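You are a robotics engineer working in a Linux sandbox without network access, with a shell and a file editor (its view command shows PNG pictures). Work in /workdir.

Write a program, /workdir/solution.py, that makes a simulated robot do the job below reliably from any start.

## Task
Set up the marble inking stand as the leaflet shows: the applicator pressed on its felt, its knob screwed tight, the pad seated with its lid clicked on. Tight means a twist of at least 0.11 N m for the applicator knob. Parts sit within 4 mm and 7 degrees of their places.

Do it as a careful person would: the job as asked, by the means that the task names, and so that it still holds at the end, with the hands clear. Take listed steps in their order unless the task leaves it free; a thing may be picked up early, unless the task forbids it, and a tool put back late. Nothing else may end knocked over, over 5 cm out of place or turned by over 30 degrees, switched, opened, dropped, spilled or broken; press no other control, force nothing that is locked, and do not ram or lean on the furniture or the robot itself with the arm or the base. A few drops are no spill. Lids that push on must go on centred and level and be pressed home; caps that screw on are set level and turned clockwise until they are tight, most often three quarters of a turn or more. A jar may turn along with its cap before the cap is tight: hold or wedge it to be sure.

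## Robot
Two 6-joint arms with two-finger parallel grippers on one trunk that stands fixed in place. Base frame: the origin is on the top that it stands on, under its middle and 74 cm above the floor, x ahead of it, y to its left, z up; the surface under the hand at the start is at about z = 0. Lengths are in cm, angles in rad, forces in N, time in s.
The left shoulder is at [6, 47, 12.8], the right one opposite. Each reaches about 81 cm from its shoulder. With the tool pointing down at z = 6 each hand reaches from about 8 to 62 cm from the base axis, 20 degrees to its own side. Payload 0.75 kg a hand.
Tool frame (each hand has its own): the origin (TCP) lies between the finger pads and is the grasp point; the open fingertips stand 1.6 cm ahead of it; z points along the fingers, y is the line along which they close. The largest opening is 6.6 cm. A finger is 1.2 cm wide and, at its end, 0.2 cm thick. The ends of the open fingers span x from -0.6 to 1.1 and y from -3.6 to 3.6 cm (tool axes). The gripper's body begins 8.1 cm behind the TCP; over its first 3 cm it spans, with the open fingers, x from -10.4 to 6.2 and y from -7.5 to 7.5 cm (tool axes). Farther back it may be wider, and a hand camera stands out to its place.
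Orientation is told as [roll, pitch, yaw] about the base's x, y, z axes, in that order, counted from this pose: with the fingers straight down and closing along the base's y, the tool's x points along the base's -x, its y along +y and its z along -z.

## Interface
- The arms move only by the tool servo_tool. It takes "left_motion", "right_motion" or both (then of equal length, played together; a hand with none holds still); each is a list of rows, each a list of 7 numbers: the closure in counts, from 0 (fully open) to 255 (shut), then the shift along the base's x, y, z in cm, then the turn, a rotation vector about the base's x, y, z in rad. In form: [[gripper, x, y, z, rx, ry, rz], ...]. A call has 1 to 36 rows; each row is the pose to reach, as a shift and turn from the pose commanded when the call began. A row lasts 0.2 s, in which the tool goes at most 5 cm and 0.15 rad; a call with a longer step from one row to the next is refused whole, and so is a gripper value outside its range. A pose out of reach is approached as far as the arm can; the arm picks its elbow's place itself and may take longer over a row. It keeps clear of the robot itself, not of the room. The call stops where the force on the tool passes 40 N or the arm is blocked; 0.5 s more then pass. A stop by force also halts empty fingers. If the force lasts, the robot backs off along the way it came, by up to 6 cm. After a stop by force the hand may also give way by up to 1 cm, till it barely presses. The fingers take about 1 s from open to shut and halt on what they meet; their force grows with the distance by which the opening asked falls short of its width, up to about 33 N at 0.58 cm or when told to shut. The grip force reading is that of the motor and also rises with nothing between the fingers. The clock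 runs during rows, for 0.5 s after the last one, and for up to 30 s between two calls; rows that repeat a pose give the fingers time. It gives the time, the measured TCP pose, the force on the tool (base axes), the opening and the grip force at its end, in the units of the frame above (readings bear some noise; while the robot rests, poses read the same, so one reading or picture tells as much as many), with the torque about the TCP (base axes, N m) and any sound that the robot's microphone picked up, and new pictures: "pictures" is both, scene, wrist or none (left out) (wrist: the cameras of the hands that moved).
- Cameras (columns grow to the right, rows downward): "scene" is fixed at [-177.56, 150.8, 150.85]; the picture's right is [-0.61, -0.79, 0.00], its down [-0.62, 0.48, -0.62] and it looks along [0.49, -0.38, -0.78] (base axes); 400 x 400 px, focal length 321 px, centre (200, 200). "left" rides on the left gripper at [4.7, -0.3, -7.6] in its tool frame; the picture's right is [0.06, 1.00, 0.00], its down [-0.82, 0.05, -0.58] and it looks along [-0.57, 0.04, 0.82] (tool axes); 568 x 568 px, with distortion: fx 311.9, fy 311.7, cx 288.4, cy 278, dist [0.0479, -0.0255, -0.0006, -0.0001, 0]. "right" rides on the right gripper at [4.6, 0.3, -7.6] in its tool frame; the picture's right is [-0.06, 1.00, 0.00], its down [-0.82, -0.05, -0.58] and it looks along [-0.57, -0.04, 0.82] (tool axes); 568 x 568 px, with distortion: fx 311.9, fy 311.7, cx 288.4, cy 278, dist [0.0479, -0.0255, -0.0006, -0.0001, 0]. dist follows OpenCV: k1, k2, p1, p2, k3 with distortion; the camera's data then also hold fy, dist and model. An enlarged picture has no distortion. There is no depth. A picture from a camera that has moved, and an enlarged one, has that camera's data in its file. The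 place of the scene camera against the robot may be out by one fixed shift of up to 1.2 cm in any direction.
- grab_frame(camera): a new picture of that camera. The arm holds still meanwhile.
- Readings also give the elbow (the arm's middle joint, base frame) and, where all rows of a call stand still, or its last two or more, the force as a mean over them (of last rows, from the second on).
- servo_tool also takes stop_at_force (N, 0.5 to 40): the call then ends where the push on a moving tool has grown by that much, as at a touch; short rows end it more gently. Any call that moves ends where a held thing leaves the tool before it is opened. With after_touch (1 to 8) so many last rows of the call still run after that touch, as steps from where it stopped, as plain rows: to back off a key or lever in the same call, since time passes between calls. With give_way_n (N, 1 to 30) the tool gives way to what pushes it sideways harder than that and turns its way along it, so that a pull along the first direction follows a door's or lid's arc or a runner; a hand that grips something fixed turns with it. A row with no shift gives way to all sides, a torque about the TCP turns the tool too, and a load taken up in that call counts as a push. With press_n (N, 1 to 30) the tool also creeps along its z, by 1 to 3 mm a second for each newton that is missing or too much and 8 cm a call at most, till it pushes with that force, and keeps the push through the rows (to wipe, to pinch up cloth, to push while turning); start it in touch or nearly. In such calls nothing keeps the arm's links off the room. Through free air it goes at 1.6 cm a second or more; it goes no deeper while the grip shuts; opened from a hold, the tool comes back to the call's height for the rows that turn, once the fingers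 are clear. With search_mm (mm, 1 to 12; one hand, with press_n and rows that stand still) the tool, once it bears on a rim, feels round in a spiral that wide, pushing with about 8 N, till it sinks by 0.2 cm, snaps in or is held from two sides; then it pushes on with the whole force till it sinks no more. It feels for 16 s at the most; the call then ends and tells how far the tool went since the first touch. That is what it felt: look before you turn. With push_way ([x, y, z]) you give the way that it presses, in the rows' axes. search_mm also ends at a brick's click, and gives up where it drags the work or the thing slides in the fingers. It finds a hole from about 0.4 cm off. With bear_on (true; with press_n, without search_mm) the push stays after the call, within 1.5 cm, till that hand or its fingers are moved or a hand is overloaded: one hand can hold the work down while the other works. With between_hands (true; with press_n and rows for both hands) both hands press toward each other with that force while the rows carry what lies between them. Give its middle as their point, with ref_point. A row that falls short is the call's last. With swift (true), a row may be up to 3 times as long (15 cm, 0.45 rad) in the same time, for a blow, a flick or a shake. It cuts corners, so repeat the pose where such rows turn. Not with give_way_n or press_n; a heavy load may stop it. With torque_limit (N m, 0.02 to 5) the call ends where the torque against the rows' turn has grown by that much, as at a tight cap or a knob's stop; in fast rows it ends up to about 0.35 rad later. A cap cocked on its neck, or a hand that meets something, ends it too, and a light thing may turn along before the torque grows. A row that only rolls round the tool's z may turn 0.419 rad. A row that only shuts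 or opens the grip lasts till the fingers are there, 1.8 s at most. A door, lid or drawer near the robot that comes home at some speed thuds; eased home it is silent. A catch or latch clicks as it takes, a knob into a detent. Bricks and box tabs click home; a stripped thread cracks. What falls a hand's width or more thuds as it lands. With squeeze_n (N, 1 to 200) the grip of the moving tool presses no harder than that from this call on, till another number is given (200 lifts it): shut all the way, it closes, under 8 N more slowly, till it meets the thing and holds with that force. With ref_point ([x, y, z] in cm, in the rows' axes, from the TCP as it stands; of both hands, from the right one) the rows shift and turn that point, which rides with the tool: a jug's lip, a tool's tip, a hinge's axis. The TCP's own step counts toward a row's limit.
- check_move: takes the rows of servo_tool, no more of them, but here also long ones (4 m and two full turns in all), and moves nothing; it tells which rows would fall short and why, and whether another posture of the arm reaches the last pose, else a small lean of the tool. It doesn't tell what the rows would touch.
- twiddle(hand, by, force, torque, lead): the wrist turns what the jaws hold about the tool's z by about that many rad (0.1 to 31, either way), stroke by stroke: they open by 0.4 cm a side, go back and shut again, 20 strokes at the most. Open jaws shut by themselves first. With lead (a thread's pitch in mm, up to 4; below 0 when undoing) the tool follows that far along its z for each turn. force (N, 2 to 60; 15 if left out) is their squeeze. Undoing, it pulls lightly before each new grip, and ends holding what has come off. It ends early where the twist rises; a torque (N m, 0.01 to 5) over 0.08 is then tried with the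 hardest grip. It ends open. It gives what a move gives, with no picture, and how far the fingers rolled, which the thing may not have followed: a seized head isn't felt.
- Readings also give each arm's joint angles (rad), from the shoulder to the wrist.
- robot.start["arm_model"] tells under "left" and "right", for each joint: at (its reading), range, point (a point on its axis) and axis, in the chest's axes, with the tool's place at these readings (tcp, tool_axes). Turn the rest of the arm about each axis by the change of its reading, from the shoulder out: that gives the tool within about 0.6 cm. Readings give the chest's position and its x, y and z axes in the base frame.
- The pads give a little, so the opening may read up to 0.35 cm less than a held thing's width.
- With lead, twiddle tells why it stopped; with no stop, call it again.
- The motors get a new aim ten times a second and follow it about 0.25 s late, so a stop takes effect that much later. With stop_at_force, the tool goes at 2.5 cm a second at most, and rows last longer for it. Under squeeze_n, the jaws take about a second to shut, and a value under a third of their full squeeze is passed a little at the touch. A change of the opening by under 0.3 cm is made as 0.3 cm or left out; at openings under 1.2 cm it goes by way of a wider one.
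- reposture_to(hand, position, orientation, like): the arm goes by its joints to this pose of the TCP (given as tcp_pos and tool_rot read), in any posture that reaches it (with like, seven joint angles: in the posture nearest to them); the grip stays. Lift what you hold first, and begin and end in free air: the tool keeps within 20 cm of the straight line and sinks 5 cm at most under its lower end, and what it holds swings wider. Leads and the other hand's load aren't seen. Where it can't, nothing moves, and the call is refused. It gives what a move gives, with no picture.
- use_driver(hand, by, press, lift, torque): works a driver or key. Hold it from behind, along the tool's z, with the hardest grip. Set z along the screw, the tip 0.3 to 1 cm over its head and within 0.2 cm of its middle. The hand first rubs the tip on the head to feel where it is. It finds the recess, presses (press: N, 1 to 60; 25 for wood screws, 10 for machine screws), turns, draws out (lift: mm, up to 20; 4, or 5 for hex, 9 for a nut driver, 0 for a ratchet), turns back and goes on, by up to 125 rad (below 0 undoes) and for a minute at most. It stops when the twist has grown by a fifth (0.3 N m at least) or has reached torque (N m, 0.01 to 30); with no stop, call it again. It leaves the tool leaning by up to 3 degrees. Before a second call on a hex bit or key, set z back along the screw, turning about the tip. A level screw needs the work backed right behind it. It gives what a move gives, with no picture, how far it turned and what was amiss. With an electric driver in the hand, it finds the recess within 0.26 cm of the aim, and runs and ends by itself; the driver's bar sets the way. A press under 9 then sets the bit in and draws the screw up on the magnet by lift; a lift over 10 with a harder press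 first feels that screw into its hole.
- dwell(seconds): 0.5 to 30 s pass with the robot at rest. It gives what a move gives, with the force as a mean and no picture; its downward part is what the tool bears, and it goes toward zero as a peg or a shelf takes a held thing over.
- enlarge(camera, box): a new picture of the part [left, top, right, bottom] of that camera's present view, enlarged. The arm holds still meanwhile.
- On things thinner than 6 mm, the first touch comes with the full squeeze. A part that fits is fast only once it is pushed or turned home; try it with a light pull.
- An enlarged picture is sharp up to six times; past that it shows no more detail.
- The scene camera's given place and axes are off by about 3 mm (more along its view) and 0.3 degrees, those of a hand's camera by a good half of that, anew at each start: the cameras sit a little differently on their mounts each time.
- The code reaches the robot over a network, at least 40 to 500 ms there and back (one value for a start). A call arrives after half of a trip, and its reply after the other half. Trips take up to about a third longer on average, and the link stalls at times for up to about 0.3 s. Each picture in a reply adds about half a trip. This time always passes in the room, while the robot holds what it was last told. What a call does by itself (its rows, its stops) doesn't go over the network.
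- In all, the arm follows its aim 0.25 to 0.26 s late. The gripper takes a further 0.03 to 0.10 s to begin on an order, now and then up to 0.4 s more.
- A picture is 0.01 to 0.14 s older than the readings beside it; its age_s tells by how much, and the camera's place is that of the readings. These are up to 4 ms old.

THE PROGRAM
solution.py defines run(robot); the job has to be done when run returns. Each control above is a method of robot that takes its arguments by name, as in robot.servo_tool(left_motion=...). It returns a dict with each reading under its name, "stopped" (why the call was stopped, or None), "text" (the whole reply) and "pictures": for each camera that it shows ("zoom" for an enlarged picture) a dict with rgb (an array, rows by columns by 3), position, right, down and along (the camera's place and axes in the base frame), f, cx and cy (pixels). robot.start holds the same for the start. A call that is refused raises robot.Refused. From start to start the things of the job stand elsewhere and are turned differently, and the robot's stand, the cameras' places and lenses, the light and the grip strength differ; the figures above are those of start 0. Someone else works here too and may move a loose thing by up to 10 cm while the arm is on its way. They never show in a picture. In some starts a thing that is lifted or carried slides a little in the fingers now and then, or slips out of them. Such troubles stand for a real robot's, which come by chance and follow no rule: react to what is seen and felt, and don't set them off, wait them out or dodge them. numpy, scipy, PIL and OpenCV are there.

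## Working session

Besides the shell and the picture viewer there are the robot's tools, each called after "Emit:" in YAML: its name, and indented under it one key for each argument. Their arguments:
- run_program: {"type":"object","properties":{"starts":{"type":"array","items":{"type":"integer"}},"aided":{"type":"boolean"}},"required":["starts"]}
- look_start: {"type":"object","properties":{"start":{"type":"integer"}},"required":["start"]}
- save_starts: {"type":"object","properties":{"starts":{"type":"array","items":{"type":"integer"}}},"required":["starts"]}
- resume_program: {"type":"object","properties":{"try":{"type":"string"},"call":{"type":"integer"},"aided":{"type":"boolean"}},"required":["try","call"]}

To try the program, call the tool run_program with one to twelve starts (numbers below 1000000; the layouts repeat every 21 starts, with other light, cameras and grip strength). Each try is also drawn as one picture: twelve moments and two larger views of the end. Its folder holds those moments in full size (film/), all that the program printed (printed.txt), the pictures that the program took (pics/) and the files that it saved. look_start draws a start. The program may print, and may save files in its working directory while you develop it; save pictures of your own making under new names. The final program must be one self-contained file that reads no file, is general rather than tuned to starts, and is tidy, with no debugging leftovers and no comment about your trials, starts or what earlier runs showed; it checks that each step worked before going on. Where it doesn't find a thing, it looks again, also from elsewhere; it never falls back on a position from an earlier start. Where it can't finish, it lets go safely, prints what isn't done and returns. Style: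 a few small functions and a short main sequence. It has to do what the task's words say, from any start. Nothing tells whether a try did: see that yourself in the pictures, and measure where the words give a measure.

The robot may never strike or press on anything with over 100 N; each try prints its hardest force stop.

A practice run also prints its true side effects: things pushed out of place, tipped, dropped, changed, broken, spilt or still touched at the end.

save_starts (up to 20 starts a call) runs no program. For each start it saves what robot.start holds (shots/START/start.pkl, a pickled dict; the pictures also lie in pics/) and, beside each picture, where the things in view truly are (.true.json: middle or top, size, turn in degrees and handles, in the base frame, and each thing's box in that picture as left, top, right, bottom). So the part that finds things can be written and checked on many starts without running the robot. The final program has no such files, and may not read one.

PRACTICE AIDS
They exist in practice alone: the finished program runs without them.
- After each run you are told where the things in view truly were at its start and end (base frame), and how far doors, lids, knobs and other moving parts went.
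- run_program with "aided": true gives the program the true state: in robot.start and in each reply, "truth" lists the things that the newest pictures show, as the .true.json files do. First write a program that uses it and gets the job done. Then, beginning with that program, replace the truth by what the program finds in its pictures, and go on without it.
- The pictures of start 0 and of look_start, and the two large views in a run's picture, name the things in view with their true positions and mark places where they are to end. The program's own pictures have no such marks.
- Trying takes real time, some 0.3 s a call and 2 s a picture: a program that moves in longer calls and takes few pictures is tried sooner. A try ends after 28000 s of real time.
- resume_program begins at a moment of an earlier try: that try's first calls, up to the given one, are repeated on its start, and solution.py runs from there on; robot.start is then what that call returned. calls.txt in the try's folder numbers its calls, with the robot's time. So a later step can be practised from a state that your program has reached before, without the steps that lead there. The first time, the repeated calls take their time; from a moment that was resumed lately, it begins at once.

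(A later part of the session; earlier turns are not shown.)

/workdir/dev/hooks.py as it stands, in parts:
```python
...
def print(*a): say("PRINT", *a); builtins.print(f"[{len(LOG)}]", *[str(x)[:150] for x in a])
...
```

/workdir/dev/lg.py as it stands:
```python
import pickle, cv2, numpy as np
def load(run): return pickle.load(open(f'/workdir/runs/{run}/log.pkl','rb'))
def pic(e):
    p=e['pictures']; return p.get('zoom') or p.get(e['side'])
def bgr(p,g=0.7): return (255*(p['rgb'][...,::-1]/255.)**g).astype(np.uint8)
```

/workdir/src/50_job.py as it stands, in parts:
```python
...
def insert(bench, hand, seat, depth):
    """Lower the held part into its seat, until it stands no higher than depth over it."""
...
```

```bash
cd /workdir; grep -v "  take\|hold" runs/021_start1/out.txt | cut -c1-170 | head -90
```

```text
[12] survey {'stand': [21.4, -0.5], 'lid': [22.1, -22.6], 'pad': [6.0, -19.1], 'block': [2.2, 22.2], 'felt': [13.4, 14.9], 'knob': [11.3, 28.9]}
[15] stand left [21.  -0.8 -0.3  0.  -0.  -1.6] 1.00/0.91
[17]   locate felt 4 [13.  15.4  1.3] lean 2 su 1.00/1.00 [([13.3, 16.4, 1.8], 0)]
[35]    line_up [-2.2 -2.9 -3.8  0.1  0.1  0.4] st 0.96/0.54 est [ 2.2  2.9 20.7] true [ 2.  3. 21.  1.  1.] Fz 2.8
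[39]    line_up [ 0.  -1.   0.2  0.  -0.3  0.1] st 0.98/0.62 est [-0.   1.   9.7] true [ 0.  1. 11.  0.  2.] Fz 6.9
[43]    line_up [-0.2  1.   0.2  0.2 -0.   0.1] st 0.98/0.63 est [ 0.2 -1.   9.7] true [ 0. -1. 10.  1.  2.] Fz 7.5
[47]    line_up [-0.5 -0.9  1.   0.   0.1 -0.3] st 0.97/0.62 est [ 0.5  0.9 10.5] true [ 0.  1. 11.  0.  2.] Fz 9.7
[51]    line_up [-0.1 -0.1  1.2  0.3 -0.   0.3] st 0.97/0.62 est [ 0.1  0.1 10.7] true [ 0.  0. 11.  1.  3.] Fz 11.3
[58] INSPECT felt [-2.  -0.6  1.5] [ 0.  -7.7 -0.2] su 1.00/1.00 true [-3. -1.  3.  0.  8.]
[58] PRINT felt: the felt does not sit in its place
[60] stand left [21.  -0.8 -0.3  0.  -0.  -1.6] 0.93/0.92
[62]   locate felt 4 [20.8  4.2  1.4] lean 7 su 1.00/1.00 [([21.1, 5.2, 1.9], 8)]
[75] PRINT felt: the fingers missed the felt
[85] stand left [21.  -0.8 -0.3  0.  -0.  -1.6] 0.92/0.88
[88]   locate felt 4 [20.7  4.3  1.2] lean 5 su 0.87/1.00 [([21.0, 5.1, 1.9], 8)]
[101] PRINT felt: the fingers missed the felt
[112] stand left [21.  -0.9 -0.3  0.  -0.  -1.6] 0.92/0.88
[115]   locate felt 4 [20.6  4.6  1.1] lean 8 su 0.88/1.00 [([21.0, 5.3, 1.9], 8)]
[128] PRINT felt: the fingers missed the felt
[139] stand left [21.  -0.9 -0.3  0.  -0.  -1.6] 0.92/0.88
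[141]   locate felt 4 [20.7  4.4  1.3] lean 7 su 0.99/1.00 [([21.0, 5.3, 1.9], 8)]
[154] PRINT felt: the fingers missed the felt
[165] stand left [20.9 -1.  -0.3  0.  -0.  -1.6] 0.93/0.88
[167]   locate felt 4 [20.7  4.5  1.3] lean 7 su 0.99/1.00 [([21.0, 5.4, 1.9], 8)]
[187]    line_up [ -1.5  -1.2 -15.7   0.2  -0.5   1.5] st 0.97/0.62 est [1.5 1.2 8.8] true [1.  1.8 9.  1.  0. ] Fz 2.3
[191]    line_up [ 0.3  0.1 -4.1  0.2 -0.5  0.5] st 0.96/0.56 est [-0.3 -0.1  5.4] true [-1.   0.8  6.   0.   1. ] Fz 2.2
[195]    line_up [-1.3 -0.8  0.7  0.  -0.   0.1] st 0.98/0.63 est [ 1.3  0.8 10.2] true [ 1.   1.8 12.  -1.   7. ] Fz 2.5
[199]    line_up [-0.   0.7 -1.   0.3 -0.1  0. ] st 0.98/0.62 est [ 0.  -0.7  8.5] true [-1.  -0.2  9.   1.   4. ] Fz 2.7
[204] INSPECT felt [-0.3 -0.7 -1.9] [ 0.1 -0.3  0.7] su 1.00/1.00 true [-1.  -0.2  0.   0.   0. ]
[207]   locate block 4 [ 1.3 22.7  0.4] lean 7 su 0.77/1.00 [([2.0, 23.7, 1.5], 0)]
[224]    line_up [-1.   1.7 -3.  -0.2  0.4  0.3] st 0.97/0.44 est [-1.   1.7 18.5] true [-2.   1.9 18.5  0.   1. ] Fz 2.4
[228]    line_up [ 0.5  0.5 -0.7 -0.3 -0.1 -0. ] st 0.97/0.46 est [0.5 0.5 5.8] true [0.  0.8 5.5 0.  1. ] Fz 2.0
[230]    insert [ 1.2  0.9 -0.3 -0.3 -0.  -0. ] st 0.97/0.59 est [ 1.2  0.9 -0.3] true [ 0.   1.8 -0.5  0.   1. ] Fz 7.5
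[231]   press [-1.2, 3.0, 21.9] 
[240] INSPECT block [-1.2  0.4  0.3] [0.1 1.2 0.1] su 0.89/1.00 true [-1.   0.8 -0.5  0.   0. ]
[242]   locate knob 4 [11.  29.5  1.8] lean 86 su 0.89/1.00 [([11.4, 30.3, 2.2], 90)]
[246]    ROOM -1.5 turn_knob_up take
[260]    set_down [-83.5  -1.2  -0.8   0.3  -1.9  -1.1] st 1.00/0.39 est [97.5 16.3 74.5] true [ 82.    0.4  59.5 -44.   90. ] Fz 1.3
[263]    set_down [-50.9   1.2  -1.7   0.4  -0.6   0.1] st 0.99/0.34 est [99.8 15.2 41.9] true [ 84.   -0.6  26.5 -37.   91. ] Fz 1.4
[266]    set_down [-26.    0.4  -2.1  -0.3   0.8   0.5] st 0.99/0.32 est [99.6 16.1 17. ] true [ 84.    0.4   1.5 -29.   92. ] Fz 1.8
[272]   locate knob 4 [21.4 -4.5  2.4] lean 95 su 0.64/1.00 [([21.9, -3.7, 2.8], 94)]
[272]   locate knob 13 [21.5 -4.7  2. ] lean 92 su 0.76/1.00 [([21.9, -3.7, 2.8], 94)]
[278]    ROOM 0.2 turn_knob_up take
[289]    ROOM -1.3 set_down carry
[293]    ROOM -1.3 turn_knob_up set_down
[295]    set_down [-61.4   9.9  65.   -1.3  -1.4   2. ] st 1.00/0.38 est [ 32.6 -36.4  42. ] true [ 30.3 -37.7  42.5  82.    4. ] Fz 2.3
[296]    ROOM -0.5 turn_knob_up set_down
[298]    set_down [-30.1   1.1  37.9  -0.3   0.1   0.3] st 0.98/0.31 est [ 61.  -20.5  14.9] true [ 58.6 -21.2  15.5  80.    4. ] Fz 2.0
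[301]    set_down [ 0.4 -3.3 14.7 -0.4 -0.  -0.5] st 1.00/0.30 est [85.6 -2.1 -8.3] true [83.  -2.6 -7.5 80.   4. ] Fz 2.1
[304]    ROOM -0.5 set_down release
[305]    ROOM -0.5 set_down release
[306]    ROOM -0.5 locate look_over
[310]   locate knob 4 [20.9 -4.7  2.6] lean 0 su 0.97/1.00 [([21.3, -3.6, 3.3], 0)]
[330]    line_up [ 2.9  6.5 -0.1  1.4 -2.6 -1.1] st 0.89/0.34 est [-3.  -6.4 26.9] true [-2.1 -5.1 27.5 79.   3. ] Fz 2.4
[334]    line_up [-0.3 -1.1  0.9  0.1 -1.  -0. ] st 1.00/0.18 est [ 0.4  1.1 12.9] true [ 0.   1.8 12.5 80.   0. ] Fz 3.6
[338]    line_up [ 0.4 -0.5 -1.1  0.2 -0.3 -0. ] st 1.00/0.18 est [-0.4  0.6 10.9] true [-1.   0.8 10.5 80.   1. ] Fz 2.5
[340]    insert [ 0.1 -0.7 -2.6  0.2 -0.2 -0. ] st 1.00/0.18 est [-0.1  0.7  3.9] true [-1.   1.8  3.5 80.   1. ] Fz 3.2
[341]    stroke 36 Mz 0.0 Fz 6.2 w 2.65 at [ 3.  -9.4 31.8]
[346] PRINT knob: the fingers missed the knob
[353] stand left [21.  -1.1 -0.3 -0.  -0.  -1.6] 0.98/0.57
[355]   locate knob 4 [21.6  7.3  2.4] lean 86 su 0.43/1.00 [([21.1, -5.4, 2.7], 77)]
[355]   locate knob 13 [20.  -7.8  0.6] lean 19 su 0.56/1.00 [([21.1, -5.4, 2.7], 77)]
[357]   locate knob 4 [0.  0.  2.1] lean 0 su 0.00/0.00 [([21.1, -5.4, 2.7], 77)]
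[357]   locate knob 13 [20.7 -6.4  1.8] lean 81 su 0.69/1.00 [([21.1, -5.4, 2.7], 77)]
[374]    set_down [-95.5  -3.4  20.8  -0.3  -0.5   0. ] st 0.98/0.43 est [80.8  2.6 86.5] true [ 66.8 -12.3  67.5 -51.   92. ] Fz 1.8
[377]    set_down [-56.2   2.1   9.7   0.2   0.3   0.4] st 1.00/0.36 est [92.5  6.5 47.2] true [ 77.9  -8.5  28.5 -54.   92. ] Fz 2.4
[380]    set_down [-16.4  -0.6  -1.7   0.1   0.3   0.1] st 1.00/0.29 est [98.6 16.5  7.4] true [ 85.    2.3 -11.5 -54.   92. ] Fz 3.4
[388]   locate knob 4 [21.3 -4.9  2.7] lean 83 su 0.76/1.00 [([21.8, -4.2, 2.7], 77)]
[403]    ROOM -1.2 set_down carry
[407]    ROOM -1.2 turn_knob_up set_down
[409]    set_down [-63.7   5.8  73.    0.   -0.1   1.8] st 1.00/0.38 est [ 33.9 -41.   50. ] true [ 32.3 -42.7  50.5  27.    2. ] Fz 2.6
[410]    ROOM -0.8 turn_knob_up set_down
[412]    set_down [-29.6  -1.9  40.    0.    0.3   0.1] st 0.97/0.32 est [ 63.4 -22.3  17. ] true [ 61.6 -23.3  17.5  25.    2. ] Fz 2.1
[415]    set_down [ 1.4 -1.  15.4 -0.   0.3  0.2] st 1.00/0.30 est [84.7  0.3 -7.6] true [84.  -0.6 -6.5 25.   1. ] Fz 2.4
[418]    ROOM -0.7 set_down release
[419]    ROOM -0.7 set_down release
[420]    ROOM -0.7 locate look_over
[424]   locate knob 4 [20.9 -4.9  2.4] lean 3 su 0.94/1.00 [([21.2, -3.8, 3.3], 0)]
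[444]    line_up [ 2.6  5.4  0.   1.2 -2.5 -1. ] st 0.94/0.33 est [-2.7 -5.4 27. ] true [-2.1 -5.1 27.5 25.   3. ] Fz 2.6
[448]    line_up [-1.  -0.6 -0.4  0.2 -0.6  0.1] st 1.00/0.19 est [ 1.   0.5 11.6] true [ 1.   0.8 11.5 26.   0. ] Fz 2.8
[452]    line_up [-0.4  0.1  0.4 -0.   0.1 -0.3] st 1.00/0.19 est [ 0.4 -0.1 12.4] true [-0.  -0.2 12.5 26.   1. ] Fz 2.3
[454]    insert [-0.3  0.  -1.1  0.1  0.  -0.3] st 1.00/0.18 est [ 0.3 -0.   5.4] true [-0.  -0.2  5.5 26.   1. ] Fz 2.3
[455]    stroke 36 Mz -0.0 Fz 5.1 w 2.6 at [ 1.9 -6.7 31.5]
[460] PRINT knob: the fingers missed the knob
[467] stand left [21.  -1.1 -0.3 -0.  -0.  -1.6] 0.94/0.57
[469]   locate knob 4 [20.9  7.2  3. ] lean 84 su 0.46/1.00 [([20.0, -1.2, 3.3], 177)]
[469]   locate knob 13 [20.9  7.2  3. ] lean 83 su 0.42/1.00 [([20.0, -1.2, 3.3], 177)]
[471]   locate knob 4 [19.4 -2.2  2.6] lean 9 su 0.58/1.00 [([20.0, -1.2, 3.3], 177)]
[471]   locate knob 13 [20.7  4.5  2.2] lean 86 su 0.48/1.00 [([20.0, -1.2, 3.3], 177)]
[491]    line_up [  4.8  -1.4 -15.8   0.7   0.7   0.8] st 0.99/0.22 est [ 0.9  4.9 11.2] true [ -3.    4.   22.5 -24.  161. ] Fz 2.6
```

```bash
cd /workdir; python3 dev/show.py 021_start1 204 207 224 228 240 330 334 338 340 353 355 size=400 cols=4; grep -v "  take\|hold" runs/021_start1/out.txt | cut -c1-170 | tail -12; cat runs/021_start1/printed.txt | tail -30 | cut -c1-250
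```

```text
[568]    ROOM -1.8 turn_knob_up take
[570] PRINT knob: the knob has moved
[570]    ROOM -1.6 let_go release
[571]    ROOM -1.5 let_go release
[572]    ROOM -1.0 let_go release
[573]    ROOM -1.0 study_stand look_over
[575] stand left [20.9 -1.  -0.2  0.  -0.  -1.6] 0.97/0.59
[577]   locate knob 4 [20.9  3.6  4.4] lean 7 su 0.66/1.00 [([21.2, 4.3, 5.6], 166)]
[577]   locate knob 13 [20.9  3.6  4.5] lean 5 su 0.69/1.00 [([21.2, 4.3, 5.6], 166)]
[580] PRINT knob: the fingers missed the knob
[586] PRINT Not done: the knob screwed tight, the pad seated in the large pocket, the lid clicked on
[586] real time 526 cpu 33
[58] felt: the felt does not sit in its place
[75] felt: the fingers missed the felt
[101] felt: the fingers missed the felt
[128] felt: the fingers missed the felt
[154] felt: the fingers missed the felt
[346] knob: the fingers missed the knob
[460] knob: the fingers missed the knob
[508] knob: the fingers missed the knob
[533] knob: the fingers missed the knob
[547] knob: the knob has moved
[570] knob: the knob has moved
[580] knob: the fingers missed the knob
[586] Not done: the knob screwed tight, the pad seated in the large pocket, the lid clicked on
```

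View /tmp/m.png

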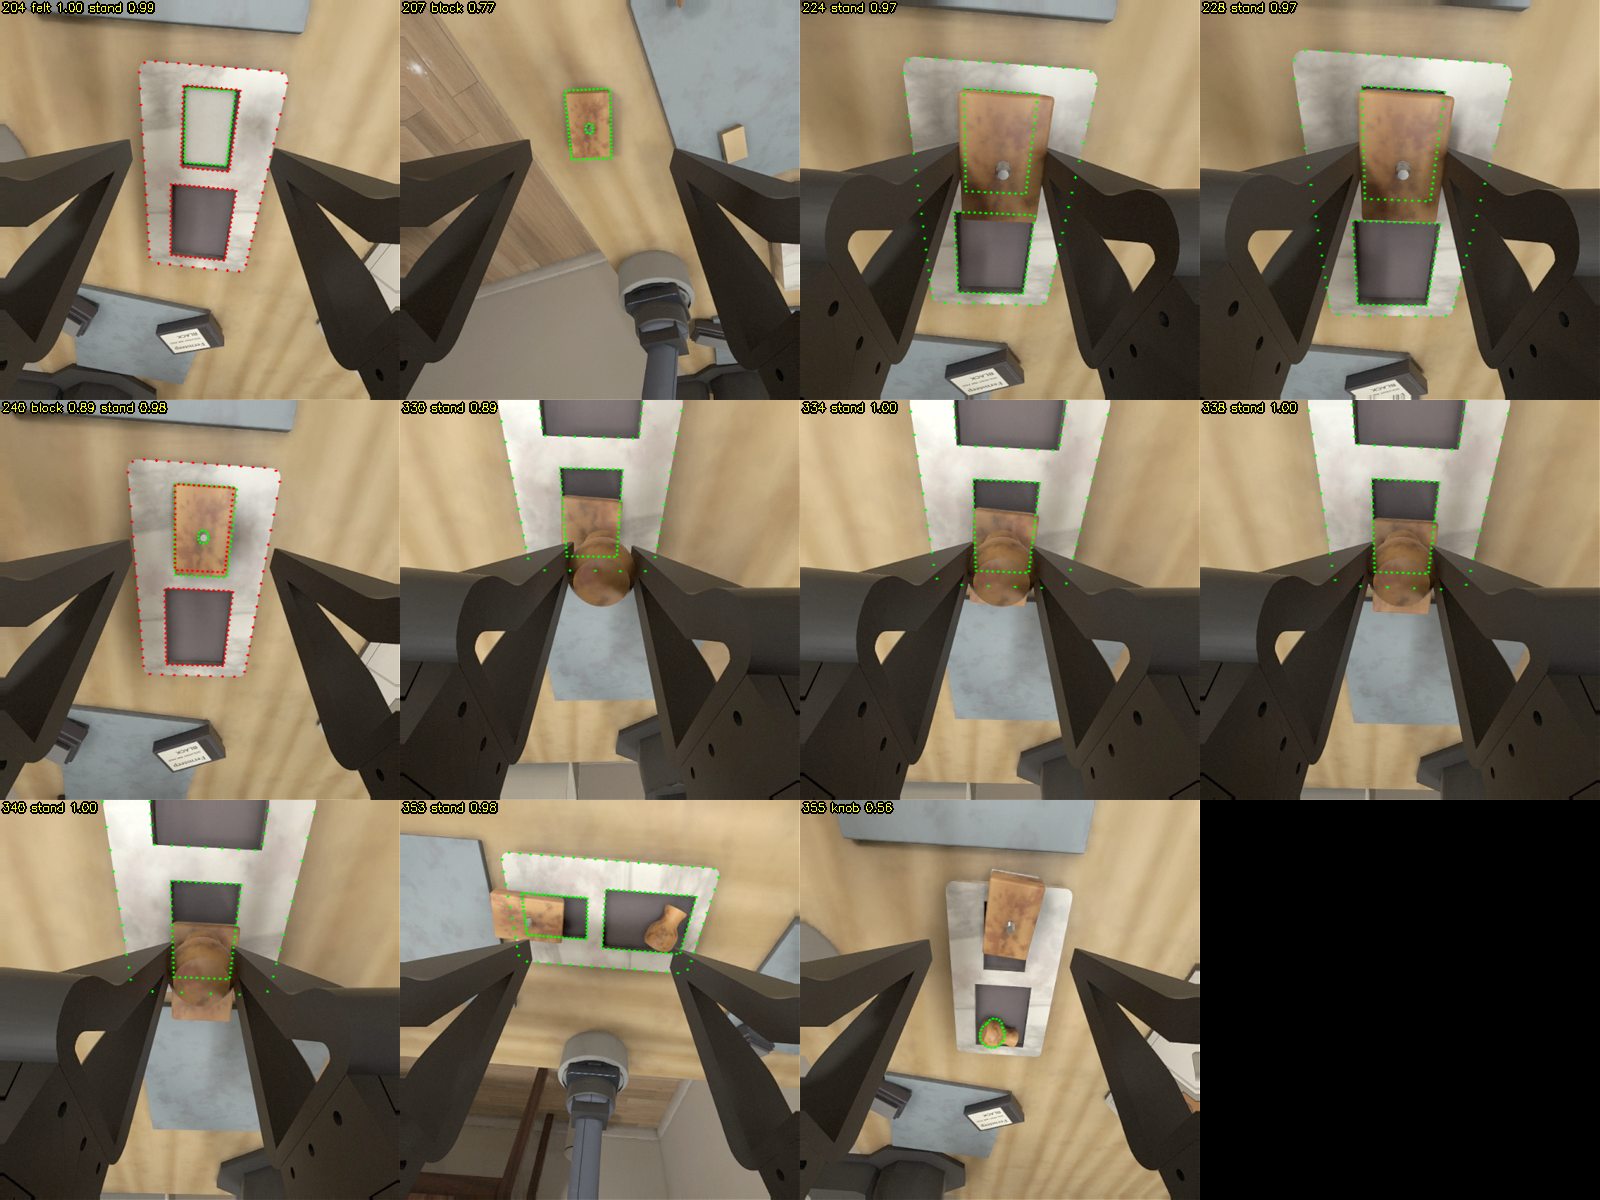

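```bash
cd /workdir; cat > /tmp/a1.py <<'E'
import sys; sys.path.insert(0,'/workdir/dev')
from lg import load
import numpy as np
L=load('021_start1')
for e in L[238:330]:
    t=[x for x in e.get('truth',[]) if x['name'].split()[-1]=='block']
    print(e['n'],e['call'][:5],e.get('by',''),e.get('left_tcp_pos'),e.get('left_tool_rot'),e.get('left_wrist_force'),e.get('left_gripper_width'),[(x['centre'],x['tilt']) for x in t] if e['call']=='grab_frame' else '')
E
python3 /tmp/a1.py | sed -n '14,75p' | cut -c1-150; python3 dev/show.py 021_start1 260 263 266 272 288 295 298 301 310 size=400 cols=3 raw=1
```

```text
252 grab_ take None None None None [([21.2, 4.7, 3.2], 0)]
253 servo  [10.97, 29.86, 2.87] [0.0, 0.042, -1.255] [1.5, -2.5, 6.3] 2.65 
254 servo  [10.72, 30.35, 7.36] [-0.002, 0.063, -1.253] [0.4, -1.1, -4.7] 2.65 
255 grab_ check_hold None None None None [([21.2, 4.7, 3.2], 0)]
256 servo  [19.5, -0.51, 16.12] [0.005, 0.016, -0.86] [-1.7, 7.2, -2.9] 2.65 
257 servo  [20.49, -4.01, 14.87] [0.005, 0.014, -0.791] [-2.8, 11.7, -3.4] 2.65 
258 grab_ check_hold None None None None [([21.2, 4.7, 3.2], 0)]
259 servo  [20.51, -4.08, 12.09] [0.018, 0.035, -0.789] [3.6, -14.0, 1.3] 2.65 
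260 grab_ miss_of None None None None [([21.2, 4.7, 3.2], 0)]
261 grab_ check_hold None None None None [([21.2, 4.7, 3.2], 0)]
262 servo  [20.43, -4.26, 8.83] [-0.004, 0.016, -0.791] [2.2, -11.5, 1.4] 2.65 
263 grab_ miss_of None None None None [([21.2, 4.7, 3.2], 0)]
264 grab_ check_hold None None None None [([21.2, 4.7, 3.2], 0)]
265 servo  [20.52, -4.19, 6.28] [-0.011, -0.005, -0.784] [1.3, -2.9, 1.8] 2.65 
266 grab_ miss_of None None None None [([21.2, 4.7, 3.2], 0)]
267 servo  [20.51, -4.22, 4.19] [-0.009, -0.002, -0.789] [-0.1, -1.2, 1.9] 2.65 
268 servo  [20.52, -4.15, 4.03] [-0.007, 0.002, -0.789] [-0.6, 3.5, 1.3] 4.16 
269 servo  [20.4, -4.0, 9.07] [0.012, 0.037, -0.79] [0.4, -0.7, -3.4] 4.16 
270 servo  [20.37, -4.02, 9.35] [0.009, 0.031, -0.791] [1.8, -7.8, -1.2] 6.59 
271 servo  [20.65, -3.01, 12.1] [-0.023, 0.017, -1.571] [2.1, -4.1, -1.8] 6.59 
272 grab_ look_over None None None None [([21.2, 4.7, 3.2], 0)]
273 servo  [24.43, 28.79, 22.65] [-0.016, 0.0, -1.063] [4.0, -3.9, 2.0] 6.59 
274 servo  [17.4, 2.86, 14.23] [-0.019, 0.574, 2.381] [-0.3, 5.2, 0.1] 6.59 
275 servo  [15.94, 1.27, 12.43] [-0.014, 0.604, 2.318] [-0.5, 0.0, 1.9] 6.59 
276 servo  [17.52, -0.25, 8.22] [-0.028, 0.592, 2.306] [-0.8, 5.5, 0.2] 6.59 
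277 grab_ take None None None None [([21.2, 4.7, 3.2], 0)]
278 servo  [17.53, -0.35, 8.26] [-0.021, 0.595, 2.306] [-1.2, 3.0, 1.4] 4.7 
279 servo  [18.31, -1.76, 5.08] [-0.009, 0.763, 2.293] [-1.8, 4.7, 1.9] 4.7 
280 grab_ take None None None None [([21.2, 4.7, 3.2], 0)]
281 servo  [19.16, -3.77, 2.92] [-0.012, 0.775, 2.271] [-1.8, 3.8, 6.4] 4.68 
282 grab_ take None None None None [([21.3, 4.0, 4.0], 22)]
283 servo  [19.32, -3.4, 2.72] [0.002, 0.749, 2.295] [-2.7, 4.3, 7.2] 4.68 
284 grab_ take None None None None [([21.2, 4.6, 4.2], 26)]
285 servo  [19.7, -3.11, 2.61] [-0.003, 0.725, 2.291] [-4.0, 7.2, 6.6] 4.68 
286 grab_ take None None None None [([21.3, 5.2, 4.1], 23)]
287 servo  [19.89, -3.2, 2.57] [0.003, 0.724, 2.304] [-0.6, 3.9, 4.3] 2.6 
288 servo  [20.1, -2.73, 5.74] [-0.017, 0.693, 2.297] [0.1, -1.2, -3.9] 2.6 
289 grab_ check_hold None None None None [([21.3, 5.9, 3.6], 10)]
290 servo  [24.78, 29.84, 21.84] [-0.012, 0.015, -1.551] [1.1, -1.2, 0.0] 2.6 
291 servo  [30.02, 20.25, 17.62] [-0.297, -0.55, 0.651] [-0.1, -0.2, 2.4] 2.6 
292 servo  [15.88, 1.33, 12.35] [-0.056, -0.988, -0.728] [-0.4, 0.7, 2.9] 2.6 
293 grab_ check_hold None None None None [([21.3, 5.9, 3.6], 10)]
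294 servo  [15.89, 1.09, 10.87] [-0.038, -0.982, -0.745] [0.2, -0.4, 2.3] 2.6 
295 grab_ miss_of None None None None [([21.3, 5.9, 3.6], 10)]
296 grab_ check_hold None None None None [([21.3, 5.9, 3.6], 10)]
297 servo  [17.58, -1.63, 8.13] [-0.084, -0.965, -0.737] [0.0, -0.9, 2.0] 2.6 
298 grab_ miss_of None None None None [([21.3, 5.9, 3.6], 10)]
299 grab_ check_hold None None None None [([21.3, 5.9, 3.6], 10)]
300 servo  [19.45, -3.98, 5.75] [-0.085, -0.974, -0.749] [0.6, -1.3, 2.1] 2.6 
301 grab_ miss_of None None None None [([21.3, 5.9, 3.6], 10)]
302 servo  [19.75, -3.83, 4.21] [-0.072, -0.967, -0.752] [1.5, -0.4, 2.2] 2.6 
303 servo  [19.73, -3.76, 4.13] [-0.063, -0.964, -0.76] [0.1, -1.2, 1.0] 2.6 
304 servo  [19.72, -3.8, 4.17] [-0.066, -0.967, -0.757] [-1.0, -2.8, 0.5] 4.09 
305 servo  [16.14, 0.61, 7.36] [-0.047, -0.96, -0.772] [0.7, -6.8, -2.9] 4.09 
306 servo  [16.17, 0.63, 7.38] [-0.046, -0.96, -0.772] [0.0, 0.2, 0.0] 6.59 
307 servo  [24.07, 30.04, 21.5] [0.026, -0.004, 0.6] [1.1, -1.7, -2.8] 6.59 
308 servo  [25.3, 8.46, 18.93] [-0.005, 0.016, -1.383] [-2.8, 5.7, -2.8] 6.59 
309 servo  [20.02, -2.46, 12.79] [0.0, 0.005, -1.571] [0.8, 0.3, 1.8] 6.59 
310 grab_ look_over None None None None [([21.3, 5.9, 3.6], 10)]
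311 servo  [20.77, -4.86, 14.66] [-0.007, 0.028, -1.599] [-3.4, 11.8, -4.1] 6.59 
312 servo  [20.82, -4.8, 9.32] [-0.012, 0.041, -1.598] [3.8, -11.4, 0.9] 6.59 
313 grab_ take None None None None [([21.3, 5.9, 3.6], 10)]
```

View /tmp/m.png

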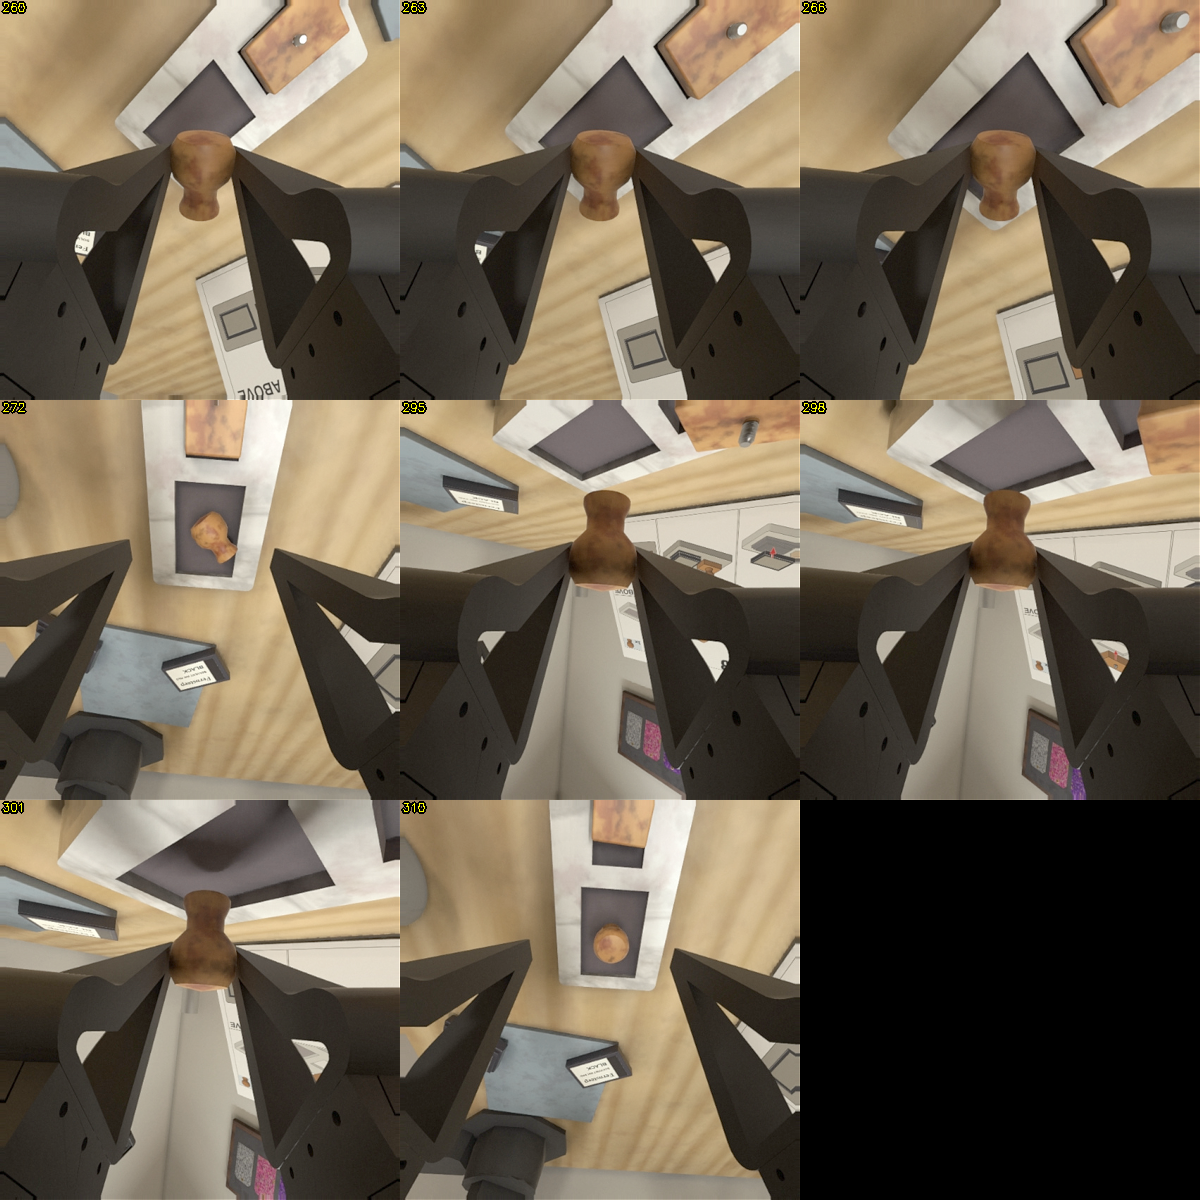

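```bash
cd /workdir; cat runs/021_start9/out.txt | cut -c1-190 | head -70
```

```text
[12] survey {'stand': [17.6, 4.7], 'lid': [28.1, 18.0], 'pad': [29.1, 28.2], 'block': [24.9, -28.9], 'felt': [21.8, -19.1], 'knob': [9.5, -29.2]}
[15] stand right False 0.39/0.96
[15] PRINT felt: the stand is not to be seen
[25] survey {'stand': [17.9, 1.9], 'lid': [27.7, 18.4], 'pad': [29.1, 28.5], 'block': [24.9, -28.9], 'felt': [21.8, -19.1], 'knob': [9.5, -28.9]}
[27] stand right [16.7  2.6 -0.1  0.  -0.  -0.9] 1.00/0.95
[29]   locate felt 4 [ 21.1 -19.6   1.5] lean 1 su 1.00/1.00 [([20.8, -20.1, 1.8], 0)]
[32]    take felt moved [ 0.2  1.3  0.3 -0.2 -0.   0.2] su 1.00/1.00 at [-0.4 -0.9 86.4]
[35]    take felt moved [ 0.   1.1  0.  -0.3 -0.1  0.2] su 1.00/1.00 at [-0.1  1.3 50.4]
[37]    take felt moved [-0.   1.   0.1 -0.   0.1  0.1] su 1.00/1.00 at [-0.4  1.7 14.1]
[39]    take felt moved [ 0.3  0.  -0.1  0.2  0.  -0. ] su 1.00/1.00 at [-0.3 -0.3 15.1]
[42]    hold felt [ 0.3  0.2  1.1  1.3 -1.   0.2] su 0.77/0.76 w 3.37 tips [-4.9  0.1 -1.7]
[44]    ROOM -4.4 insert line_up
[46]    hold felt [-0.3 -0.2 -1.3 -0.8  1.5 -0.2] su 0.65/0.76 w 3.37 tips [-4.6  0.3 -0.5]
[46]    ROOM -4.4 insert line_up
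[48]    line_up [  3.4 -15.9  -4.1  -0.8  -0.8  -0.3] st 0.96/0.55 est [  3.4 -15.9  20.4] true [  3.4 -15.1  20.   -1.    1. ] Fz 2.4
[48]    ROOM -4.4 insert line_up
[50]    hold felt [-0.1 -0.   0.1 -0.2  0.1  0.1] su 0.65/0.75 w 3.37 tips [-4.5  0.3 -0.6]
[50]    ROOM -4.4 insert line_up
[52]    line_up [  1.3 -17.5  -0.2  -0.2  -0.3   0.2] st 0.97/0.59 est [  1.3 -17.5   9.3] true [  0.7 -16.7   7.    0.    1. ] Fz 2.3
[52]    ROOM -4.4 insert line_up
[53]   HEARD None STOP stopped in row 11 (right hand): the held thing left the tool; the commanded pose is now the measured one
[53] PRINT felt: the right arm was stopped: stopped in row 11 (right hand): the held thing left the tool; the commanded pose is now the measured one
[53]    ROOM -3.7 let_go release
[54]    ROOM -4.4 let_go release
[55]    ROOM -4.4 let_go release
[56]    ROOM -4.4 run persist
[60] stand left [18.1  2.7 -0.4  0.1 -0.  -0.9] 0.96/0.95
[62]   locate felt 4 [15.6 10.2 -0.8] lean 3 su 0.66/1.00 [([18.0, 9.7, 1.2], 41)]
[62]   locate felt 13 [15.6 10.3 -0.9] lean 3 su 0.65/1.00 [([18.0, 9.7, 1.2], 41)]
[65]    take felt moved [12.5  1.7 10.2  1.  -2.1 -0.3] su 0.65/1.00 at [-11.1   1.5  74.5]
[68]    take felt moved [-0.8 -1.3  3.2 -0.  -0.2 -0. ] su 0.65/1.00 at [ 1.2  0.6 47.1]
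[70]    take felt moved [ 0.3 -1.6  2.8  0.   0.2 -0.2] su 0.65/1.00 at [ 1.8 -1.3 21. ]
[72]    take felt moved [ 0.2  0.3  2.6 -0.1  0.1  0. ] su 0.65/1.00 at [-0.2  0.6 18.7]
[74]    take felt moved [ 0.3 -1.1 -8.7 -0.   1.1 -0.2] su 0.70/1.00 at [-1.2 -0.8 27.3]
[75] PRINT felt: the fingers missed the felt
[86] stand left [18.1  2.5 -0.3  0.1 -0.  -0.9] 0.96/0.91
[89]   locate felt 4 [15.9 10.1 -0.4] lean 2 su 0.66/1.00 [([17.9, 9.7, 1.2], 41)]
[89]   locate felt 13 [15.9 10.1 -0.4] lean 3 su 0.66/1.00 [([17.9, 9.7, 1.2], 41)]
[92]    take felt moved [-12.5   3.2   6.4  -1.7   2.6  -0.6] su 0.66/1.00 at [-15.9  -4.7  63. ]
[95]    take felt moved [-0.2  0.1  4.  -0.2 -0.1 -0.2] su 0.61/1.00 at [-2.1  1.5 40.3]
[97]    take felt moved [ 0.4  1.3  1.8  0.5 -1.1 -0.2] su 0.64/1.00 at [ 1.3  0.4 20.8]
[99]    take felt moved [ 0.3  0.1  0.1  0.  -1.  -0.1] su 0.65/1.00 at [ 0.8  0.3 20.4]
[100]   HEARD None STOP stopped in row 13 (left hand): the force on the tool passed its limit at 47 N (the readings are from after the stop); the commanded pose is now the measured one
[100] PRINT felt: the left arm was stopped: stopped in row 13 (left hand): the force on the tool passed its limit at 47 N (the readings are from after the stop); the commanded pose is now th
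[106] stand left [18.2  2.4 -0.2  0.1 -0.  -0.9] 0.97/0.94
[109]   locate felt 4 [16.2 10.1 -0. ] lean 2 su 0.65/1.00 [([18.0, 9.7, 1.2], 40)]
[109]   locate felt 13 [16.3 10.  -0. ] lean 2 su 0.67/1.00 [([18.0, 9.7, 1.2], 40)]
[112]    take felt moved [ 0.5  4.2  0.8 -1.4 -0.2 -0.8] su 0.66/1.00 at [-0.1  4.  88.6]
[115]    take felt moved [-0.7  1.8  5.3 -1.   1.4 -0.2] su 0.63/1.00 at [ 1.2  0.2 45. ]
[117]    take felt moved [-1.2  1.2  3.5  0.3  0.4 -0.1] su 0.65/1.00 at [ 1.1  1.2 18.5]
[119]    take felt moved [-0.6 -0.3  0.8 -0.2  0.6  0.1] su 0.63/1.00 at [ 1.   0.4 17.5]
[121]    take felt moved [ 6.   2.3 -8.2 -0.2 -0.5 -0. ] su 0.65/1.00 at [-5.3  1.9 25.6]
[122] PRINT felt: the fingers missed the felt
[132] stand left [18.   2.6 -0.4  0.1 -0.  -0.9] 0.97/0.88
[134]   locate felt 4 [15.9 10.1 -0.9] lean 1 su 0.70/1.00 [([18.0, 9.4, 1.3], 43)]
[134]   locate felt 13 [15.9 10.2 -0.9] lean 1 su 0.69/1.00 [([18.0, 9.4, 1.3], 43)]
[137]    take felt moved [-13.2   4.6   5.4  -3.2   2.6  -0.8] su 0.70/1.00 at [-13.1  -5.3  69. ]
[140]    take felt moved [-0.6 -0.7  6.1 -1.8  3.1  0.1] su 0.65/1.00 at [-1.3  1.8 39.5]
[142]    take felt moved [-1.6  1.   3.2 -0.4  0.8  0.2] su 0.64/1.00 at [ 0.4  1.  24.6]
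[143]   HEARD None STOP stopped in row 13 (left hand): the force on the tool passed its limit at 52 N (the readings are from after the stop); the commanded pose is now the measured one
[143] PRINT felt: the left arm was stopped: stopped in row 13 (left hand): the force on the tool passed its limit at 52 N (the readings are from after the stop); the commanded pose is now th
[148] stand left [18.2  2.4 -0.2  0.1 -0.  -0.9] 0.97/0.93
[150]   locate felt 4 [16.9  9.  -0.8] lean 1 su 0.64/1.00 [([18.0, 9.4, 1.3], 43)]
[150]   locate felt 13 [10.9  4.2 -1.6] lean 6 su 0.78/0.90 [([18.0, 9.4, 1.3], 43)]
[152]   locate felt 4 [11.4  5.3 -1.6] lean 1 su 0.72/1.00 [([18.0, 9.4, 1.3], 43)]
[152]   locate felt 13 [11.4  5.3 -1.6] lean 0 su 0.72/1.00 [([18.0, 9.4, 1.3], 43)]
[155]    take felt moved [ 7.2  6.7 10.9 -3.7 -0.1 -0.5] su 0.70/1.00 at [14.7 -7.3 66.5]
[158]    take felt moved [-5.  -1.6  2.7 -0.6  0.6 -0.1] su 0.69/1.00 at [-1.1  2.7 42. ]
[160]    take felt moved [-0.8  1.1  1.7 -0.  -0.1 -0.2] su 0.69/1.00 at [ 1.1 -2.  29.8]
[162]    take felt moved [-0.7 -0.5  0.2  0.1  0.   0. ] su 0.68/1.00 at [-0.7  2.1 28.6]
```

```bash
cd /workdir; grep -n "knob\|HEARD" runs/021_start4/out.txt | cut -c1-220 | head -30
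```

```text
1:[12] survey {'stand': [20.0, -0.5], 'lid': [21.8, -15.9], 'pad': [14.4, -26.4], 'block': [20.7, 22.6], 'felt': [8.8, 17.0], 'knob': [18.6, 39.0]}
25:[93]   locate knob 4 [18.8 39.9  1.4] lean 93 su 0.76/1.00 [([18.5, 40.3, 1.3], 76)]
26:[97]    take knob moved [ 12.3  -4.2  -3.7  -4.9 -17.9  -0. ] su 0.83/1.00 at [28.6 -2.  98.4]
27:[100]    take knob moved [ 1.3  1.4  0.  -0.   0.6 -0. ] su 0.74/1.00 at [26.5  2.4 58.4]
28:[102]    take knob moved [-1.4 -0.2  0.3  0.7 -1.1 -0. ] su 0.61/1.00 at [28.1 -0.5 27.2]
29:[103]   HEARD None STOP stopped in row 13 (left hand): the force on the tool passed its limit at 42 N (the readings are from after the stop); the commanded pose is now the measured one
30:[103] PRINT knob: the left arm was stopped: stopped in row 13 (left hand): the force on the tool passed its limit at 42 N (the readings are from after the stop); the commanded pose is now the measured one
32:[113]   locate knob 4 [18.5 39.8  1. ] lean 92 su 0.87/1.00 [([18.5, 40.3, 1.3], 76)]
33:[116]    take knob moved [  7.3   0.2  -2.7  -0.2 -13.1   0.1] su 0.79/1.00 at [ 24.3   0.1 101.7]
34:[119]    take knob moved [ 0.1  0.3  0.2 -2.3  1.7 -0. ] su 0.75/1.00 at [25.8  0.5 59.7]
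35:[121]    take knob moved [-1.1  0.2 -0.2  0.9 -1.   0. ] su 0.63/1.00 at [27.7 -0.4 28.4]
36:[122]   HEARD None STOP stopped in row 13 (left hand): the force on the tool passed its limit at 45 N (the readings are from after the stop); the commanded pose is now the measured one
37:[122] PRINT knob: the left arm was stopped: stopped in row 13 (left hand): the force on the tool passed its limit at 45 N (the readings are from after the stop); the commanded pose is now the measured one
39:[131]   locate knob 4 [18.4 39.8  1. ] lean 82 su 0.83/1.00 [([18.5, 40.3, 1.3], 76)]
40:[134]    take knob moved [ 3.2  1.  -1.3  0.5 -7.7 -0. ] su 0.85/1.00 at [25.8  1.2 98.5]
41:[137]    take knob moved [ 1.2  0.5 -0.6 -0.  -3.7 -0. ] su 0.75/1.00 at [26.3 -0.1 60.9]
42:[139]    take knob moved [ 0.4  1.3 -0.6  0.6 -0.4 -0. ] su 0.61/1.00 at [27.2  0.9 26.4]
43:[141]    take knob moved [-0.3 -0.3  0.4  0.   0.2  0. ] su 0.77/1.00 at [26.4 -1.  24.8]
44:[144]    hold knob [-2.8  0.8 -1.   1.   0.6 -0. ] su 0.69/0.74 w 2.62 tips [ 7.2  1.7 24.5]
45:[147]    hold knob [-1.  -0.3  0.3 -3.1  6.9 -0. ] su 0.71/0.73 w 2.62 tips [ 5.3  0.7 25.1]
49:[163]   locate knob 4 [23.1  2.2  2.2] lean 4 su 0.89/1.00 [([23.1, 2.5, 3.3], 0)]
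50:[166]    take knob moved [-0.5 -1.8  4.  -3.5 -0.4 -0. ] su 0.92/1.00 at [-2.2 -1.4 98.4]
51:[169]    take knob moved [ 0.2  1.8  2.5  2.  -0.   0. ] su 0.82/1.00 at [ 1.6 -1.  64.3]
52:[171]    take knob moved [0.3 1.6 2.1 0.2 0.6 0. ] su 0.82/1.00 at [ 0.7 -0.7 29.7]
53:[173]    take knob moved [-0.6  0.1  0.4 -0.1  1.   0. ] su 0.85/1.00 at [-0.1 -0.4 32.1]
54:[176]    hold knob [ 0.3  0.3  0.3  1.1 -1.1  0. ] su 0.79/0.64 w 2.65 tips [ 0.   4.2 16. ]
56:[179]    hold knob [-0.1 -0.2  1.7 -3.   0.1  0. ] su 0.92/0.62 w 2.65 tips [ 0.1  3.7 14.5]
74:[243]   HEARD None STOP stopped in row 4 (left hand): the torque grew by the amount asked; the commanded pose is now the measured one
79:[261] INSPECT knob [ 0.9  1.2 -0.4] [ 1.1 -1.   0.2] su 0.63/1.00 true [  0.5  -0.7   0.5 -70.    0. ]
102:[328]   HEARD snap STOP None
```

```bash
cd /workdir; cat > /tmp/a2.py <<'E'
import sys; sys.path.insert(0,'/workdir/dev')
from lg import load
import numpy as np
run,a,b=sys.argv[1],int(sys.argv[2]),int(sys.argv[3])
L=load(run)
for e in L[a-1:b]:
    if e['call']!='servo_tool': print(e['n'],e['call'],e.get('by','')); continue
    s='left' if 'left_motion' in e['args'] else 'right'
    rows=e['args'][s+'_motion']
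    print(e['n'],s[0],len(rows),np.round(rows[-1],2).tolist(),e.get(s+'_tcp_pos'),e.get(s+'_tool_rot'),'F',e.get(s+'_wrist_force'),'w',e.get(s+'_gripper_width'),e.get(s+'_grasp_force'),'q',e.get(s+'_joint angles') if len(sys.argv)>4 else '')
E
python3 /tmp/a2.py 021_start4 94 104 q | cut -c1-250;  python3 /tmp/a2.py 021_start4 136 143 q | cut -c1-250; python3 dev/show.py 021_start4 93 97 100 102 139 141 size=430 cols=3
```

```text
94 l 36 [0.0, 3.71, -7.52, -2.36, 0.74, -0.25, 1.63] [23.43, 32.4, 9.77] [0.299, 0.63, -0.545] F [0.8, -0.5, 3.5] w 6.58 0.1 q [0.815, 0.136, 0.0, 2.018, -0.134, 1.665, 0.206]
95 l 1 [0.0, 0.0, 0.0, 0.0, 0.0, 0.0, 0.0] [23.43, 32.4, 9.74] [0.299, 0.63, -0.545] F [0.5, -0.2, 1.8] w 6.58 0.0 q [0.815, 0.136, 0.0, 2.019, -0.134, 1.663, 0.206]
96 l 11 [0.0, -1.43, 2.48, -3.47, 0.0, 0.0, 0.0] [21.94, 34.76, 6.22] [0.299, 0.632, -0.55] F [0.6, -1.2, 2.6] w 6.58 0.1 q [0.799, 0.136, 0.0, 2.168, -0.147, 1.515, 0.211]
97 grab_frame take
98 l 3 [73.0, 0.0, 0.0, 0.0, 0.0, 0.0, 0.0] [21.96, 34.87, 6.15] [0.3, 0.634, -0.547] F [-1.0, 0.0, 1.8] w 4.68 0.0 q [0.796, 0.14, 0.0, 2.169, -0.147, 1.513, 0.211]
99 l 13 [73.0, -2.25, 3.13, -1.66, -0.2, -0.24, 0.08] [19.7, 37.86, 4.64] [0.237, 0.321, -0.49] F [0.1, -0.6, 2.7] w 4.68 0.1 q [0.763, -0.152, 0.0, 2.466, -0.155, 1.204, 0.318]
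100 grab_frame take
101 l 11 [73.0, -0.42, 1.41, -3.24, 0.01, 0.01, -0.0] [19.47, 39.05, 1.88] [0.241, 0.33, -0.508] F [-1.6, -4.7, 38.4] w 4.61 0.1 q [0.738, -0.091, 0.0, 2.532, -0.182, 1.08, 0.307]
102 grab_frame take
103 l 13 [73.0, -0.19, 0.15, -0.09, -0.01, -0.02, 0.0] [19.22, 39.11, 1.93] [0.237, 0.314, -0.516] F [0.5, 0.5, 10.8] w 4.62 0.1 q [0.745, -0.112, 0.0, 2.55, -0.183, 1.07, 0.309]
104 l 2 [73.0, 0.0, 0.0, 0.3, 0.0, 0.0, 0.0] [19.14, 39.21, 2.01] [0.239, 0.321, -0.513] F [1.9, -0.5, -4.1] w 4.68 0.0 q [0.745, -0.113, 0.0, 2.55, -0.182, 1.077, 0.311]
136 l 12 [73.0, -1.36, 2.04, -2.85, -0.07, -0.11, -0.01] [19.81, 37.76, 5.11] [0.254, 0.311, -0.492] F [-0.9, -0.3, 3.0] w 4.68 0.1 q [0.778, -0.168, 0.0, 2.461, -0.168, 1.22, 0.333]
137 grab_frame take
138 l 11 [73.0, -0.6, 1.42, -3.23, -0.04, -0.05, -0.0] [19.28, 39.07, 2.0] [0.239, 0.248, -0.501] F [-0.6, -3.8, 17.2] w 4.68 0.0 q [0.757, -0.159, 0.0, 2.581, -0.197, 1.028, 0.356]
139 grab_frame take
140 l 13 [73.0, -0.05, 0.2, -0.15, -0.0, -0.01, -0.01] [19.23, 39.3, 1.98] [0.234, 0.243, -0.514] F [-3.4, -1.6, 23.7] w 4.65 0.1 q [0.75, -0.169, 0.0, 2.592, -0.201, 1.021, 0.339]
141 grab_frame take
142 l 3 [255.0, 0.0, 0.0, 0.0, 0.0, 0.0, 0.0] [19.16, 39.11, 1.76] [0.234, 0.241, -0.513] F [-1.4, -5.3, 13.2] w 2.62 33.4 q [0.761, -0.162, 0.0, 2.594, -0.199, 1.009, 0.351]
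143 l 5 [255.0, 0.0, 0.0, 5.0, 0.0, 0.0, 0.0] [19.01, 39.73, 6.23] [0.248, 0.257, -0.503] F [-0.1, -0.7, -3.6] w 2.62 33.3 q [0.75, -0.305, 0.0, 2.531, -0.19, 1.23, 0.305]
```

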